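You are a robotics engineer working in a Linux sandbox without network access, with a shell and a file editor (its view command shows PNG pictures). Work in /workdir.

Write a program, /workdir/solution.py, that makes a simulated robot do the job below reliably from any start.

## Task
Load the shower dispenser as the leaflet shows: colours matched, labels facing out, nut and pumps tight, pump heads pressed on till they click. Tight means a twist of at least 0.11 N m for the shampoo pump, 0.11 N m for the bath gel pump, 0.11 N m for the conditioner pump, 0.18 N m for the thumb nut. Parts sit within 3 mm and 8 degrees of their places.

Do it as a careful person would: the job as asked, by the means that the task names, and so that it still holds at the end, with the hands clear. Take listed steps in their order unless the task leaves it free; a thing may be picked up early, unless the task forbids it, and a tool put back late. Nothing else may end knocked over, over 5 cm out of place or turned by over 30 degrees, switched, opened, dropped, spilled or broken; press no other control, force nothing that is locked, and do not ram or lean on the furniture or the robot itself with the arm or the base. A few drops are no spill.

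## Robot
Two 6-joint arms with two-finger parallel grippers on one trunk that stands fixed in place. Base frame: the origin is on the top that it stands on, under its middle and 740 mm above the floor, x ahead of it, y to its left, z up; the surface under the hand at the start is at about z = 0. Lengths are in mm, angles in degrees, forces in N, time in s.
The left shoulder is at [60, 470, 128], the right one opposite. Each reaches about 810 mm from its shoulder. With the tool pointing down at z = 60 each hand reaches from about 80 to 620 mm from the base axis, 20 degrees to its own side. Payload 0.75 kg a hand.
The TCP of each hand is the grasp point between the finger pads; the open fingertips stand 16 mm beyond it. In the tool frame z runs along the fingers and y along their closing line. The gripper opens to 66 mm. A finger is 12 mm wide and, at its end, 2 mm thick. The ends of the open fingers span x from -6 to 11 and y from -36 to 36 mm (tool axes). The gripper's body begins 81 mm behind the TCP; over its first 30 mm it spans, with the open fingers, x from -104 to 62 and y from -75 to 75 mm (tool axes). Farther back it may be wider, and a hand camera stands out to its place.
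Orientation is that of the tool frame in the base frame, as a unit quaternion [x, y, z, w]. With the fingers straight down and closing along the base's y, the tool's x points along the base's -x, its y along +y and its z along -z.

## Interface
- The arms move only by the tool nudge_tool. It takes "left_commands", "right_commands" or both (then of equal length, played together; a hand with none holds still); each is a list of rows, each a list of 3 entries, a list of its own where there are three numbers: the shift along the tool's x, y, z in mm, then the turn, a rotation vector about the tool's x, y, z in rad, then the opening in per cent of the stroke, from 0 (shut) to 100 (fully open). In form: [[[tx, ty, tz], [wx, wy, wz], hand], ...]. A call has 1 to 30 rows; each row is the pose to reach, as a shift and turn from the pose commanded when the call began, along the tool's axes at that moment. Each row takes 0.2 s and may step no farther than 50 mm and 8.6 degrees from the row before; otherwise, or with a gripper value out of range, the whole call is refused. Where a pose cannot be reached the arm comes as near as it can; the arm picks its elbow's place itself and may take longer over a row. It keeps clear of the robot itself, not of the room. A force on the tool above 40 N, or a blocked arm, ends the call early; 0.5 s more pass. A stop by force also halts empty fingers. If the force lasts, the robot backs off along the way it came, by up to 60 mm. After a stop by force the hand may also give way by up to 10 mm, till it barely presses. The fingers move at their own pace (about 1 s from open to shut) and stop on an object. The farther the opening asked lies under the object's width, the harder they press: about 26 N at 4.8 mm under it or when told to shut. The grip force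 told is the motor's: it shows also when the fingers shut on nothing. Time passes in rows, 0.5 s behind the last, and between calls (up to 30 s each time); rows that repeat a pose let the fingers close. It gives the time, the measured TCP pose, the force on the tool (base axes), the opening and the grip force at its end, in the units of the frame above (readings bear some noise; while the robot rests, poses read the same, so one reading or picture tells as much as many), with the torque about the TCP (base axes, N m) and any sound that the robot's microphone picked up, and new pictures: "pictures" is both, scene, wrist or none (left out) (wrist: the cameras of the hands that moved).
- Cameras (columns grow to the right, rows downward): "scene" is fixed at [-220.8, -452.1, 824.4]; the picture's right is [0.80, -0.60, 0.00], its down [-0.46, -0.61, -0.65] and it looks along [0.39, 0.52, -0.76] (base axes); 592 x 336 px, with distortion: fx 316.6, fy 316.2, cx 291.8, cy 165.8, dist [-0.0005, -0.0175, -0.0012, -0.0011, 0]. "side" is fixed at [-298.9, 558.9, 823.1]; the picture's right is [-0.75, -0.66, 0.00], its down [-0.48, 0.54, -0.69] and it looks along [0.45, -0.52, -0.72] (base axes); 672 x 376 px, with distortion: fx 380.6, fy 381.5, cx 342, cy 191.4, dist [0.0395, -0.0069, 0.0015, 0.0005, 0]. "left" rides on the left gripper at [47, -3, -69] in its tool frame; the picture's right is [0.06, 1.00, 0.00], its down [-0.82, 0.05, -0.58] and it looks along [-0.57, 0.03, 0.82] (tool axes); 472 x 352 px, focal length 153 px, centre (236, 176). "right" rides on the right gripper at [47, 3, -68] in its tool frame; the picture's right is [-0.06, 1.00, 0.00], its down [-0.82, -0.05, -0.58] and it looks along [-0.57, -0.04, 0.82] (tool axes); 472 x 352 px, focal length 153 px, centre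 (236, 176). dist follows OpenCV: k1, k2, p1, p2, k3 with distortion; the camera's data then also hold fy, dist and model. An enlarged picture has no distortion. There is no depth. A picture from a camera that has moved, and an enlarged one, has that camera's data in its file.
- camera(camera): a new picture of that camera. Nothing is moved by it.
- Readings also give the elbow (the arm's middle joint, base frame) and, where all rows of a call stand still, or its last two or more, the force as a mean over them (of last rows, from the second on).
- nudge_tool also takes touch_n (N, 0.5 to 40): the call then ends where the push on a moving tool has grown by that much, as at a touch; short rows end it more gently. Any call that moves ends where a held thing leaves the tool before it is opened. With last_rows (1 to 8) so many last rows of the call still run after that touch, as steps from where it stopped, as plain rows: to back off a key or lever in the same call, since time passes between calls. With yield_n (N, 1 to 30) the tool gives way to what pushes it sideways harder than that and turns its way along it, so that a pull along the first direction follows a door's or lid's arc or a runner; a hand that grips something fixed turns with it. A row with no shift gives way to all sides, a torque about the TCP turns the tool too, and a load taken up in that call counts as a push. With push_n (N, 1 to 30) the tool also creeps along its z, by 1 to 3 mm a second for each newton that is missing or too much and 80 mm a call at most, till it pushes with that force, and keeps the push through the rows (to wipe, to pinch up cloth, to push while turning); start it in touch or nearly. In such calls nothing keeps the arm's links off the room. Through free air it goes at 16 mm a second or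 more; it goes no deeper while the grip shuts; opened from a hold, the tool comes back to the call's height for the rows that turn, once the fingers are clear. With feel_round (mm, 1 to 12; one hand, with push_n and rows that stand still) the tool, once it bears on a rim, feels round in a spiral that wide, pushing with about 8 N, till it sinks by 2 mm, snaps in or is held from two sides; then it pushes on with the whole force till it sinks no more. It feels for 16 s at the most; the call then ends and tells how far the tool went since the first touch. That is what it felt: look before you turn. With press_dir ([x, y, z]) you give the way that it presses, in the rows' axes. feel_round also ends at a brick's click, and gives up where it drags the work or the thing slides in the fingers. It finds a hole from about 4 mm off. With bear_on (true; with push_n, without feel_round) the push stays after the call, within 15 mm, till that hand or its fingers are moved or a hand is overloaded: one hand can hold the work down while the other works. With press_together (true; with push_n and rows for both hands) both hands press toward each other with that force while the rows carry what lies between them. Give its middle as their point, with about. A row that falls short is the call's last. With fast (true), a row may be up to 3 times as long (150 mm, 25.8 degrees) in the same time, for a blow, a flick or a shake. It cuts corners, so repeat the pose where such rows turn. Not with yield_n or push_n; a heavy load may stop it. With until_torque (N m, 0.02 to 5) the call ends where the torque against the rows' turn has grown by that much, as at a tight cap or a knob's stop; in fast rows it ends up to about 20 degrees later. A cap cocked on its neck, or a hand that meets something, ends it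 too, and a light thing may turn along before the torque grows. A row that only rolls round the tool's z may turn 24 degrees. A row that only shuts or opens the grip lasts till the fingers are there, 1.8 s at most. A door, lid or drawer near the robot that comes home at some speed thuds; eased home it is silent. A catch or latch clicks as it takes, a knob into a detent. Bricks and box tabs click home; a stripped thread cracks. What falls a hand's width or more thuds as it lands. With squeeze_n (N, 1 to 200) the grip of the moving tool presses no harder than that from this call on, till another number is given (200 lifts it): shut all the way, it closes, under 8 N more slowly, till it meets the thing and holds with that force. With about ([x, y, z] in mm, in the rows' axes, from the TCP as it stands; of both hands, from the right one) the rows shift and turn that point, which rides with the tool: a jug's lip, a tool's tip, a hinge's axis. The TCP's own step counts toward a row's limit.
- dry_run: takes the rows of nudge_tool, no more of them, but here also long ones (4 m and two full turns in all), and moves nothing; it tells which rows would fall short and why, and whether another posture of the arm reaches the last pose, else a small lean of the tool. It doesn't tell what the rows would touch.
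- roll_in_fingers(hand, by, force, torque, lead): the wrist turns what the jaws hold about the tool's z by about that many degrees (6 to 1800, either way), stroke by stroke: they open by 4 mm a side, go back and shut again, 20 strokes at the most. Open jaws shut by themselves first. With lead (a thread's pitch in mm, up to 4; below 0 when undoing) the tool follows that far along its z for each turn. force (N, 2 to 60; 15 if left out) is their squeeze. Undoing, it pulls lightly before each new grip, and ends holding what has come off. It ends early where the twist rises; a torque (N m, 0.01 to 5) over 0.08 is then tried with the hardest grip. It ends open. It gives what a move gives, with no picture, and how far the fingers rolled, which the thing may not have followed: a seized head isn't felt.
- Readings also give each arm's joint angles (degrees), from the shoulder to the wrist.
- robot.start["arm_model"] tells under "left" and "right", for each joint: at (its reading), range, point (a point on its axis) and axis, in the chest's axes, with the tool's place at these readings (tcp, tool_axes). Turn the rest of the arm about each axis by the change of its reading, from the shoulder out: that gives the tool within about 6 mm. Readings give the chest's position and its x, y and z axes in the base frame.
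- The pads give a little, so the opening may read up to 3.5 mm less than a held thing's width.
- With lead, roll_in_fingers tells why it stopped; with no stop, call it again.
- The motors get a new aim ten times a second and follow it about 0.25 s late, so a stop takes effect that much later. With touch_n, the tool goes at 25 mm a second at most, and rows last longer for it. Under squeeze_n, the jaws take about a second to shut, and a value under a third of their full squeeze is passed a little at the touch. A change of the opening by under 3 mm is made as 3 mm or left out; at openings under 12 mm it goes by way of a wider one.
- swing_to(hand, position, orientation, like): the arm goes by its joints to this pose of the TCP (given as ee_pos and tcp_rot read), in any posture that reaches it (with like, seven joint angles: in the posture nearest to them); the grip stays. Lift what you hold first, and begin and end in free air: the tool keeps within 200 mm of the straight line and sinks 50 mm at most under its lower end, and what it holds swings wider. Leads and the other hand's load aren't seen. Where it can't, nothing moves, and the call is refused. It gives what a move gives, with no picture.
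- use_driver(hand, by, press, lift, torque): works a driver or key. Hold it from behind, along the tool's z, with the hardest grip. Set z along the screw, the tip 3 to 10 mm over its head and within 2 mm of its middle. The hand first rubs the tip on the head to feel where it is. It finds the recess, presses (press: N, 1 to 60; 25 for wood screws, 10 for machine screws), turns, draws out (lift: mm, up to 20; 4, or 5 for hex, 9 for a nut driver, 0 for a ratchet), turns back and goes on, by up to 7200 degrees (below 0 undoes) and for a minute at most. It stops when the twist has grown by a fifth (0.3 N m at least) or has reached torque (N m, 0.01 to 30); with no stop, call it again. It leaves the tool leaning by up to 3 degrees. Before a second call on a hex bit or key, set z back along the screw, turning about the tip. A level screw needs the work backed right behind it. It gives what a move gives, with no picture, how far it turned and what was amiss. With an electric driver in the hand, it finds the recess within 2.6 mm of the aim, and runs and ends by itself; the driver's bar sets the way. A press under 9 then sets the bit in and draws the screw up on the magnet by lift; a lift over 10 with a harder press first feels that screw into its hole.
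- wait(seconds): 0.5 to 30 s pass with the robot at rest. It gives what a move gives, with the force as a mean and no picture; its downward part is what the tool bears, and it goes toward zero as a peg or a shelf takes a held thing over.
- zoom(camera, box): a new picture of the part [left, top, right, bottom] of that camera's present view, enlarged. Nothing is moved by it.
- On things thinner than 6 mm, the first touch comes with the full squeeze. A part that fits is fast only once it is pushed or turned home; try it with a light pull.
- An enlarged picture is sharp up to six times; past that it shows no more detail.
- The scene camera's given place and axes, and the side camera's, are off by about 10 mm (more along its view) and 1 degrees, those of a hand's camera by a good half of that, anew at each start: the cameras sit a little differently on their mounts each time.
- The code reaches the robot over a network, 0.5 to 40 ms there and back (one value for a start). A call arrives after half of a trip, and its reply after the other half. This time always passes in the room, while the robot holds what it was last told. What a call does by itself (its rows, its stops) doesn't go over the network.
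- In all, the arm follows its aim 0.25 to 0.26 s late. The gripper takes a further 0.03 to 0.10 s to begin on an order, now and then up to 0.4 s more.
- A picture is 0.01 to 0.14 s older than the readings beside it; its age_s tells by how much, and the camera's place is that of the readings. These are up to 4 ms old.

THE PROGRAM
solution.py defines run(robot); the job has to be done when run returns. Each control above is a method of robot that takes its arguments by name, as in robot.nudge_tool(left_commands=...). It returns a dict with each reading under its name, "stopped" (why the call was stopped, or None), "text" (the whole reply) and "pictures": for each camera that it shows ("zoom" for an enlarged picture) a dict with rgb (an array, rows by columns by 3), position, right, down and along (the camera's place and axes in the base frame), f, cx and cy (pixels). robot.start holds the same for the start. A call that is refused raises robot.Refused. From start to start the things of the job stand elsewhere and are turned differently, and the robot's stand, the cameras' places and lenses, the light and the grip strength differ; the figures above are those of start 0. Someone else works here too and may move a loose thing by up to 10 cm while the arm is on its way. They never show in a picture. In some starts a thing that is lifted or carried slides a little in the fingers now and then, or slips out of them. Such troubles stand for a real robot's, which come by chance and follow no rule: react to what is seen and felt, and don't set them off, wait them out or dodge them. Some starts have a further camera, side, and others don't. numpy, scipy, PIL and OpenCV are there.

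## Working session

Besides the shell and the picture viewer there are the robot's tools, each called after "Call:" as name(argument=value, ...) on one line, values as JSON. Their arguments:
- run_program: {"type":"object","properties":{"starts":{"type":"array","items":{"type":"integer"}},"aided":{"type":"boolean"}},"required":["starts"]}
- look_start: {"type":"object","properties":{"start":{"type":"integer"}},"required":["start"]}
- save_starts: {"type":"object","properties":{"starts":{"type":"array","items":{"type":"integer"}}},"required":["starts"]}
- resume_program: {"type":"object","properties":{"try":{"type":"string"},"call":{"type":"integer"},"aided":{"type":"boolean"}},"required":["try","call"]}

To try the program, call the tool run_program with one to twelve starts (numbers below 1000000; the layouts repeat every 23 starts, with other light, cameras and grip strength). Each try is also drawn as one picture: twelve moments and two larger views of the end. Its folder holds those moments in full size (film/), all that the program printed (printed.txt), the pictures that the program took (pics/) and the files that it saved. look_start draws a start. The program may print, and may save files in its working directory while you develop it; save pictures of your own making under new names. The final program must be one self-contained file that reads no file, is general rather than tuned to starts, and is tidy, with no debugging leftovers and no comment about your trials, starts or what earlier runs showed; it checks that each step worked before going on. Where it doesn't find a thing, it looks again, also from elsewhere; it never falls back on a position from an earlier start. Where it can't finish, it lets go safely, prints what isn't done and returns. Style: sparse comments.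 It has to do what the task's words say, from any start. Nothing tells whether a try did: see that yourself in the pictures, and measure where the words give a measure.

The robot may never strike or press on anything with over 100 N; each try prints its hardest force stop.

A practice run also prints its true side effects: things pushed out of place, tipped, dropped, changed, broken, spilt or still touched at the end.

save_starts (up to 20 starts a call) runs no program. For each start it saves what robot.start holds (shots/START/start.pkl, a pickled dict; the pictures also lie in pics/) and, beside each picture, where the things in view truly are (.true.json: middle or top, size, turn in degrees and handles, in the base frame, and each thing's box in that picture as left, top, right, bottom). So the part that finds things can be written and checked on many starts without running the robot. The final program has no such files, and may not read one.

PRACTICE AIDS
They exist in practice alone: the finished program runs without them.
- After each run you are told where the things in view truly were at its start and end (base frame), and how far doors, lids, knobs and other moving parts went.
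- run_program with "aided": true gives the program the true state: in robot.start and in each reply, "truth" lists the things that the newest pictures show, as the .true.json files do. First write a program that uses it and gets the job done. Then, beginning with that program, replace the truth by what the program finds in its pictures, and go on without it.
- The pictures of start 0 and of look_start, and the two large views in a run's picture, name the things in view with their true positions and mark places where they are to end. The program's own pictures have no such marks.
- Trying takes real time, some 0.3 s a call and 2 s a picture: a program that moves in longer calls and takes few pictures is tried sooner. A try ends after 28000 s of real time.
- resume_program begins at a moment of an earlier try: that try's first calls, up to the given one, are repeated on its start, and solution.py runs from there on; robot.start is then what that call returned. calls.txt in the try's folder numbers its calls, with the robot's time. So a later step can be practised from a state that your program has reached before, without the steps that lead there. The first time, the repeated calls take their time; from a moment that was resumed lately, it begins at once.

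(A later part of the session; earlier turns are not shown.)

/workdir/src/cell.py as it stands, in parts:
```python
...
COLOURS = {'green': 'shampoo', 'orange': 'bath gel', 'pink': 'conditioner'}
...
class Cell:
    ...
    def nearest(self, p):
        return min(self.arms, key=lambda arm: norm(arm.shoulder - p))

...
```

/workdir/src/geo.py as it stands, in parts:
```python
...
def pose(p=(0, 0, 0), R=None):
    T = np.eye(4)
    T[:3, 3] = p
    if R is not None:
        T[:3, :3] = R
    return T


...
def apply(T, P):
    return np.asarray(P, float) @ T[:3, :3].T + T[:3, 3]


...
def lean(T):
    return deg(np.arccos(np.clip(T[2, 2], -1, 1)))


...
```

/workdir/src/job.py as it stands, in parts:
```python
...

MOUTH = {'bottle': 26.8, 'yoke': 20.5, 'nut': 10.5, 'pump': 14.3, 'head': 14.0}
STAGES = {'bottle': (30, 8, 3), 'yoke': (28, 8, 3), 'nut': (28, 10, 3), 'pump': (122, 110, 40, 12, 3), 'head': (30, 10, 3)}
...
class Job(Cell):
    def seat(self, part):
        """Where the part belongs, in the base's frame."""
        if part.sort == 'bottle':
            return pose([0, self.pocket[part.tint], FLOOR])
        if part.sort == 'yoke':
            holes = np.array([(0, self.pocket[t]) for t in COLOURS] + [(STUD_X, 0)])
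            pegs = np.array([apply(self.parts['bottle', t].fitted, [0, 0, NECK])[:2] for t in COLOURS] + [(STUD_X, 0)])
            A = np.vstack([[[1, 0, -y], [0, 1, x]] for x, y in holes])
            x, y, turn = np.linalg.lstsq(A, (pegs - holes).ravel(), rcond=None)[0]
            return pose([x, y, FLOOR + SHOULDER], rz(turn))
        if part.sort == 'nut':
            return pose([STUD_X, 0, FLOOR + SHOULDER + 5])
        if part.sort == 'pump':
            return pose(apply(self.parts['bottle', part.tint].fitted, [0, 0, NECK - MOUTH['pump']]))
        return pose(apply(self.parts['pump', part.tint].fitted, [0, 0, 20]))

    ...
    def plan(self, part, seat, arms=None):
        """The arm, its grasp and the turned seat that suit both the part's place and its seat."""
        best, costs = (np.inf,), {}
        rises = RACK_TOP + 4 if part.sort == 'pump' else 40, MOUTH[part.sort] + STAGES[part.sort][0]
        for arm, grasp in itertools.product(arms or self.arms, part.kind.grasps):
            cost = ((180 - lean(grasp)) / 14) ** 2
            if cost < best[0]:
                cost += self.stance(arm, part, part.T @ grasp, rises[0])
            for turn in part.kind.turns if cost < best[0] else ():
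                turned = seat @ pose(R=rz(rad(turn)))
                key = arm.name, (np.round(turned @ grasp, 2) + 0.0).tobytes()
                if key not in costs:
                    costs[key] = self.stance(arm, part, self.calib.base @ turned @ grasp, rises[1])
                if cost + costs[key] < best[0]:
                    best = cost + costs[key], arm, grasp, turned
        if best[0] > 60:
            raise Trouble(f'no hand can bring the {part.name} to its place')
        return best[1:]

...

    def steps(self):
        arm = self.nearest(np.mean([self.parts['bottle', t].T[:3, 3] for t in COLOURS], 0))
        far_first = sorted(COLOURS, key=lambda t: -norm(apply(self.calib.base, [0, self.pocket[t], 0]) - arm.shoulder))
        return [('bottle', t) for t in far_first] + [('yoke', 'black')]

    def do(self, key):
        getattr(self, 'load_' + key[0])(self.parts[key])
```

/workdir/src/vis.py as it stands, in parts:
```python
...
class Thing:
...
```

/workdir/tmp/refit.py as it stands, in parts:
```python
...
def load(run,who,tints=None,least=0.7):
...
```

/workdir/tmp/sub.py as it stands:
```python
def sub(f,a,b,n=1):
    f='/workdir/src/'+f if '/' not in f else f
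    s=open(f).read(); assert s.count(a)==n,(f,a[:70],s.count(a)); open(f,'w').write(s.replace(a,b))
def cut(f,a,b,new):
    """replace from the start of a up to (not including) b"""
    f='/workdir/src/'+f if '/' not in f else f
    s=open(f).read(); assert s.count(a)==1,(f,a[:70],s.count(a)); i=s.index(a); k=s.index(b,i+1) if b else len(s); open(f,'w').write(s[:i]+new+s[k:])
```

```bash
cd /workdir && cat tmp/lay.py; python tmp/lay.py | cut -c1-260; python - <<'E'
import pickle
c=pickle.load(open('/workdir/runs/021_start4/calls.pkl','rb'))
for n,f,k,r in c:
    if 'heard' in r: print(n,repr(r['heard']),r['text'][-300:])
E
```

```text
import json,glob
for s in range(24):
    T={}
    for f in glob.glob(f'shots/{s}/**/*.true.json',recursive=True):
        for t in json.load(open(f))['things']: T[t['name']]=t
    sh=lambda n:n.replace('square ','').replace('shampoo','G').replace('bath gel','O').replace('conditioner','P').replace(' bottle','b').replace(' pump head','h').replace(' pump','p').replace('locking ','').replace('thumb ','')
    side=bool(glob.glob(f'shots/{s}/**/*side.png',recursive=True))
    print(s,'S' if side else '-',' '.join('%s(%d,%d|%d%s)'%(sh(n),*t['centre'][:2],(t['yaw']+90+180)%360-180,' z%d t%d'%(t['centre'][2],t['tilt']) if 'yoke' in n else '') for n,t in sorted(T.items(),key=lambda x:sh(x[0])[::-1]) if sh(n) not in('Gp','Op')))
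0 S Gb(197,319|-16) Ob(268,210|-4) Pb(291,431|-15) yoke(20,231|28 z3 t0) Gh(29,-199|-32) Oh(-16,-275|-39) Ph(137,-191|-20) Pp(220,-220|0) leaflet(464,78|2) nut(153,-97|-14)
1 S Gb(191,221|-19) Ob(259,119|-9) Pb(303,280|-15) yoke(53,175|-5 z17 t9) Gh(136,-288|19) Oh(138,-361|33) Ph(-4,-159|-27) Pp(220,-320|0) nut(27,-285|30)
2 S Gb(246,212|16) Ob(287,-3|24) Pb(166,327|-10) yoke(5,183|-9 z13 t14) Gh(9,-192|-6) Oh(91,-352|-2) Ph(-10,-108|2) Pp(220,-320|0) nut(-4,-245|30)
3 S Gb(152,173|-29) Ob(226,123|-8) Pb(163,255|24) yoke(50,251|6 z16 t8) Gh(76,-323|-3) Oh(149,-317|-5) Ph(149,-263|-1) Pp(220,-320|0) nut(69,-159|-12)
4 S Gb(302,197|-5) Ob(179,120|8) Pb(215,323|-4) yoke(63,221|26 z17 t0) Gh(91,-293|21) Oh(5,-343|29) Ph(125,-193|-28) Pp(220,-320|0) leaflet(457,-84|15) nut(60,-104|27)
5 S Gb(285,351|40) Ob(190,245|15) Pb(199,399|43) yoke(62,183|2 z3 t0) Gh(135,-214|30) Oh(45,-199|22) Ph(90,-84|32) Pp(220,-220|0) leaflet(429,-74|17) nut(11,-143|-17)
6 S Gb(132,347|33) Ob(188,240|-26) Pb(311,335|1) yoke(25,191|27 z3 t0) Gh(147,-191|18) Oh(133,-278|-9) Ph(130,-97|-26) Pp(220,-220|0) leaflet(475,59|9) nut(-4,-151|-32)
7 S Gb(182,196|18) Ob(111,126|2) Pb(262,213|9) yoke(-6,184|-4 z11 t12) Gh(38,-187|-5) Oh(12,-285|-5) Ph(46,-235|-7) Pp(220,-320|0) nut(4,-117|-2)
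8 S Gb(328,130|21) Ob(190,172|1) Pb(140,246|40) yoke(36,170|-2 z17 t9) Gh(96,-314|-32) Oh(22,-308|-10) Ph(29,-160|-21) Pp(220,-320|0) leaflet(470,-109|0) nut(-1,-255|15)
9 S Gb(244,281|-14) Ob(271,191|-8) Pb(176,387|33) yoke(106,265|1 z13 t14) Gh(74,-260|7) Oh(-27,-329|1) Ph(23,-151|9) Pp(220,-270|0) leaflet(429,1|-5) nut(23,-94|22)
10 S Gb(98,-320|-154) Ob(-29,-128|165) Pb(-5,-273|-146) yoke(231,-340|172 z17 t0) Gh(246,96|172) Oh(167,251|178) Ph(204,152|174) Pp(80,220|-180) nut(318,40|-144)
11 S Gb(320,107|24) Ob(354,-1|25) Pb(197,278|35) yoke(77,168|-2 z16 t9) Gh(-9,-255|38) Oh(90,-319|30) Ph(158,-274|1) Pp(220,-320|0) nut(-3,-98|-24)
12 S Gb(171,228|4) Ob(212,142|-21) Pb(317,335|11) yoke(50,246|15 z18 t11) Gh(31,-299|-37) Oh(146,-304|-15) Ph(99,-225|-4) Pp(220,-320|0) nut(5,-165|-10)
13 S Gb(236,226|-11) Ob(172,128|19) Pb(190,344|-26) yoke(55,218|8 z17 t0) Gh(17,-329|-13) Oh(127,-295|-36) Ph(118,-186|-32) Pp(220,-320|0) leaflet(468,75|20) nut(52,-86|16)
14 S Gb(160,238|-10) Ob(214,164|-23) Pb(70,331|1) yoke(60,182|-1 z17 t0) Gh(10,-322|-28) Oh(90,-350|-4) Ph(-1,-120|-12) Pp(220,-320|0) leaflet(433,-107|15) nut(80,-158|29)
15 S Gb(221,209|16) Ob(169,136|-9) Pb(100,309|37) yoke(78,170|1 z16 t9) Gh(133,-301|-1) Oh(13,-285|12) Ph(-4,-233|-4) Pp(220,-320|0) nut(149,-201|25)
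16 S Gb(204,233|-10) Ob(239,117|-18) Pb(276,273|-7) yoke(104,207|-2 z13 t14) Gh(41,-196|11) Oh(25,-291|22) Ph(65,-109|-29) Pp(220,-320|0) leaflet(441,0|-11) nut(153,-202|24)
17 S Gb(166,202|1) Ob(189,120|-37) Pb(147,305|35) yoke(7,172|11 z13 t15) Gh(15,-218|-30) Oh(111,-337|-25) Ph(151,-233|0) Pp(220,-320|0) leaflet(478,47|16) nut(30,-100|-32)
18 S Gb(235,226|-17) Ob(225,156|6) Pb(142,316|-18) yoke(134,179|1 z3 t0) Gh(2,-303|2) Oh(95,-325|17) Ph(134,-251|0) Pp(220,-320|0) leaflet(418,-155|10) nut(25,-207|26)
19 S Gb(296,248|21) Ob(262,148|-26) Pb(168,234|16) yoke(-20,211|0 z3 t0) Gh(103,-335|2) Oh(-3,-253|4) Ph(111,-236|-4) Pp(220,-320|0) leaflet(511,-126|5) nut(82,-149|-24)
20 S Gb(294,165|1) Ob(208,141|-33) Pb(167,325|-33) yoke(108,167|-3 z11 t12) Gh(-8,-273|-6) Oh(65,-293|-20) Ph(68,-212|-23) Pp(220,-320|0) nut(33,-141|4)
21 S Gb(140,301|8) Ob(267,227|21) Pb(250,345|-23) yoke(13,192|19 z3 t0) Gh(43,-209|6) Oh(-18,-152|13) Ph(108,-111|-1) Pp(220,-220|0) leaflet(469,159|3) nut(79,-46|-30)
22 S Gb(149,283|13) Ob(201,202|-13) Pb(252,396|4) yoke(17,247|19 z19 t23) Gh(66,-126|36) Oh(86,-352|6) Ph(66,-220|22) Pp(220,-270|0) leaflet(443,12|-19) nut(159,-148|-13)
23 S Gb(197,318|-16) Ob(268,210|-4) Pb(291,431|-15) yoke(20,231|28 z3 t0) Gh(28,-199|-32) Oh(-16,-275|-39) Ph(137,-191|-20) Pp(220,-220|0) leaflet(464,78|2) nut(153,-98|-14)
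547 'snap' 23.4
right_gripper_force: 23.4
right_joint angles: [71.3, 4.2, 0.0, 97.7, 7.2, 77.4, -79.4]
right_elbow: [86.1, -393.0, 423.0]
right joints allow a turn about the tool's z of: [250.0, -90.0]
chest position: [0.1, 0.2, 128.0]
chest axes: [[1.0, 0.0, 0.0], [0.0, 1.0, 0.0], [0.0, 0.0, 1.0]]
heard: snap
```

```bash
cd /workdir && python - <<'E'
import sys; sys.path.insert(0,'tmp')
from sub import *
sub('job.py',"'head': 14.0}","'head': 12.2}")
sub('job.py',"fitted, [0, 0, 20]))","fitted, [0, 0, 34 - MOUTH['head']]))")
E
cat > tmp/t_plan.py <<'E'
import sys,json,glob,pickle,time; sys.path[:0]=['src','.','tmp']
from job import *
NAMES={v:k for k,v in COLOURS.items()}
def world(s):
    T={}
    for f in glob.glob(f'shots/{s}/**/*.true.json',recursive=True):
        for t in json.load(open(f))['things']: T[t['name']]=t
    j=Job(SimpleNamespace(start=pickle.load(open(f'shots/{s}/start.pkl','rb'))))
    pp=T['conditioner pump']; yaw=rad(pp['yaw']+90)
    j.calib.x[24:]=*(np.array(pp['centre'])+rz(yaw)@[-60,270,0])[:2],yaw
    j.pocket=dict(green=60,orange=0,pink=-60)
    for (sort,tint),p in j.parts.items():
        n={'bottle':f'square {COLOURS.get(tint)} bottle','pump':f'{COLOURS.get(tint)} pump','head':f'{COLOURS.get(tint)} pump head','yoke':'locking yoke','nut':'thumb nut'}[sort]
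        if n not in T: print(s,'missing',n); continue
        t=T[n]; R=rz(rad(t['yaw']+90)); c=np.array(t['centre'])
        p.T=pose(c-R@{'bottle':[0,0,63],'pump':[0,0,-35],'head':[-10.6,0,10.5],'yoke':[22,0,2.5],'nut':[0,0,7.5]}[sort],R)
    j.fixed.append(Thing(RACK,pose([*pp['centre'][:2],0],rz(yaw)),'wood'))
    return j
if __name__=='__main__':
  for s in map(int,sys.argv[1:]) if sys.argv[1:] else range(23):
    j=world(s); out=[]; t0=time.time()
    for key in j.steps():
        p=j.parts[key]
        if p.T is None: continue
        try:
            arm,g,seat=j.plan(p,j.seat(p)); out.append('%s%s:%s%d/%.0f'%(key[1][0].upper(),key[0][0],arm.name[0],180-lean(g),j.cost))
        except Trouble as e: out.append('%s%s:FAIL%.0f'%(key[1][0].upper(),key[0][0],j.cost)); seat=j.seat(p)
        p.fitted=seat
    print(s,' '.join(out),'%.0fs'%(time.time()-t0),flush=True)
E
python - <<'E'
import sys; sys.path.insert(0,'/workdir/tmp')
from sub import *
sub('job.py',"        if best[0] > 60:","        self.cost = best[0]\n        if best[0] > 60:")
cut('job.py','    def steps(self)','    def do(self','''    def steps(self):
        keys = []
        for sort in 'bottle', 'yoke', 'nut', 'pump', 'head':
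            parts = [p for p in self.parts.values() if p.sort == sort]
            arm = self.nearest(np.mean([p.T[:3, 3] for p in parts if p.T is not None] or [np.zeros(3)], 0))
            parts.sort(key=lambda p: -norm(apply(self.calib.base, [0, self.pocket.get(p.tint, 0), 0]) - arm.shoulder))
            keys += [(sort, p.tint) for p in parts]
        return keys

''')
E
(python tmp/t_plan.py 0 1 2 3 4 5 6 7 8 9 10 11 > tmp/o1.txt &  python tmp/t_plan.py 12 13 14 15 16 17 18 19 20 21 22 > tmp/o2.txt; wait); cat tmp/o1.txt tmp/o2.txt
```

```text
0 Pb:l0/1 Ob:l0/4 Gb:l0/1 By:l0/2 Bn:l0/11 Gp:r27/16 Op:r19/12 Pp:r0/8 Gh:r26/6 Oh:r10/2 Ph:r10/2 3s
1 Pb:l19/3 Ob:l0/4 Gb:l0/0 By:l0/2 Bn:r0/5 Gp:r10/10 Op:r0/8 Pp:r0/8 Gh:r10/2 Oh:r10/3 Ph:r0/1 3s
2 Pb:l19/3 Ob:l0/4 Gb:l0/0 By:l0/2 Bn:r0/5 Gp:r10/10 Op:r0/8 Pp:r0/8 Gh:r0/1 Oh:r0/4 Ph:r10/2 4s
3 Pb:l19/2 Ob:l0/4 Gb:l0/0 By:l0/2 Bn:r0/5 Gp:r10/10 Op:r0/8 Pp:r0/8 Gh:r0/2 Oh:r10/2 Ph:r10/2 3s
4 Pb:l19/3 Ob:l0/4 Gb:l0/0 By:l0/2 Bn:r0/6 Gp:r10/10 Op:r0/8 Pp:r0/8 Gh:r0/1 Oh:r0/1 Ph:r10/2 4s
5 Pb:l0/0 Ob:l0/4 Gb:l0/0 By:l0/2 Bn:r0/6 Gp:r27/16 Op:r19/12 Pp:r0/8 Gh:r26/17 Oh:r10/2 Ph:l0/2 3s
6 Pb:l0/1 Ob:l0/4 Gb:l0/0 By:l0/2 Bn:r0/6 Gp:r27/16 Op:r19/12 Pp:r0/8 Gh:r32/11 Oh:r10/2 Ph:r0/1 3s
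7 Pb:l19/3 Ob:l0/4 Gb:l0/0 By:l0/2 Bn:r0/5 Gp:r10/10 Op:r0/8 Pp:r0/8 Gh:r0/1 Oh:r0/1 Ph:r0/1 3s
8 Pb:l19/3 Ob:l0/4 Gb:l0/1 By:l0/2 Bn:r0/5 Gp:r10/10 Op:r0/8 Pp:r0/8 Gh:r0/1 Oh:r0/1 Ph:r0/1 3s
9 Pb:l0/1 Ob:l0/4 Gb:l0/1 By:l0/2 Bn:l0/5 Gp:r19/12 Op:r0/9 Pp:r0/8 Gh:r10/2 Oh:r0/1 Ph:r0/1 3s
10 Pb:r0/0 Ob:l19/6 Gb:r0/0 By:r0/2 Bn:l0/5 Gp:l27/16 Op:l19/12 Pp:l0/8 Gh:r10/2 Oh:l10/3 Ph:l0/1 3s
11 Pb:l19/2 Ob:l10/7 Gb:l0/0 By:l0/2 Bn:r0/5 Gp:r10/10 Op:r0/8 Pp:r0/8 Gh:r0/1 Oh:r0/1 Ph:r10/3 3s
12 Pb:l19/3 Ob:l0/4 Gb:l0/0 By:l0/2 Bn:r0/5 Gp:r10/10 Op:r0/8 Pp:r0/8 Gh:r0/1 Oh:r10/2 Ph:r0/1 3s
13 Pb:l19/4 Ob:l0/4 Gb:l0/0 By:l0/2 Bn:r0/5 Gp:r10/10 Op:r0/8 Pp:r0/8 Gh:r0/1 Oh:r10/2 Ph:r10/2 4s
14 Pb:FAIL245 Ob:l0/4 Gb:l0/0 By:l0/2 Bn:r0/6 Gp:r10/10 Op:r0/8 Pp:r0/8 Gh:r0/1 Oh:r0/4 Ph:r0/1 3s
15 Pb:l19/3 Ob:l0/4 Gb:l0/0 By:l0/2 Bn:r0/10 Gp:r10/10 Op:r0/8 Pp:r0/8 Gh:r10/2 Oh:r0/1 Ph:r0/1 3s
16 Pb:l19/3 Ob:l0/4 Gb:l0/0 By:l0/2 Bn:r0/14 Gp:r10/10 Op:r0/8 Pp:r0/8 Gh:r0/2 Oh:r0/1 Ph:r0/3 4s
17 Pb:l19/2 Ob:l0/4 Gb:l0/0 By:l0/2 Bn:r0/5 Gp:r10/10 Op:r0/8 Pp:r0/8 Gh:r0/1 Oh:r10/2 Ph:r10/3 4s
18 Pb:l19/3 Ob:l0/4 Gb:l0/1 By:l0/2 Bn:r0/5 Gp:r10/10 Op:r0/8 Pp:r0/8 Gh:r0/1 Oh:r10/2 Ph:r10/2 3s
19 Pb:l19/2 Ob:l0/4 Gb:l0/0 By:l0/2 Bn:r0/6 Gp:r10/10 Op:r0/8 Pp:r0/8 Gh:r10/2 Oh:r0/1 Ph:r0/2 3s
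20 Pb:l19/4 Ob:l0/4 Gb:l0/0 By:l0/2 Bn:r0/5 Gp:r10/10 Op:r0/8 Pp:r0/8 Gh:r0/1 Oh:r0/1 Ph:r0/1 3s
21 Pb:l0/1 Ob:l0/4 Gb:l0/0 By:l0/2 Bn:l0/28 Gp:r27/16 Op:r19/12 Pp:r0/8 Gh:r27/6 Oh:r10/2 Ph:r0/1 3s
22 Pb:l0/1 Ob:l0/4 Gb:l0/0 By:l0/2 Bn:r0/14 Gp:r19/12 Op:r0/9 Pp:r0/8 Gh:r10/2 Oh:r0/4 Ph:r0/1 3s
```

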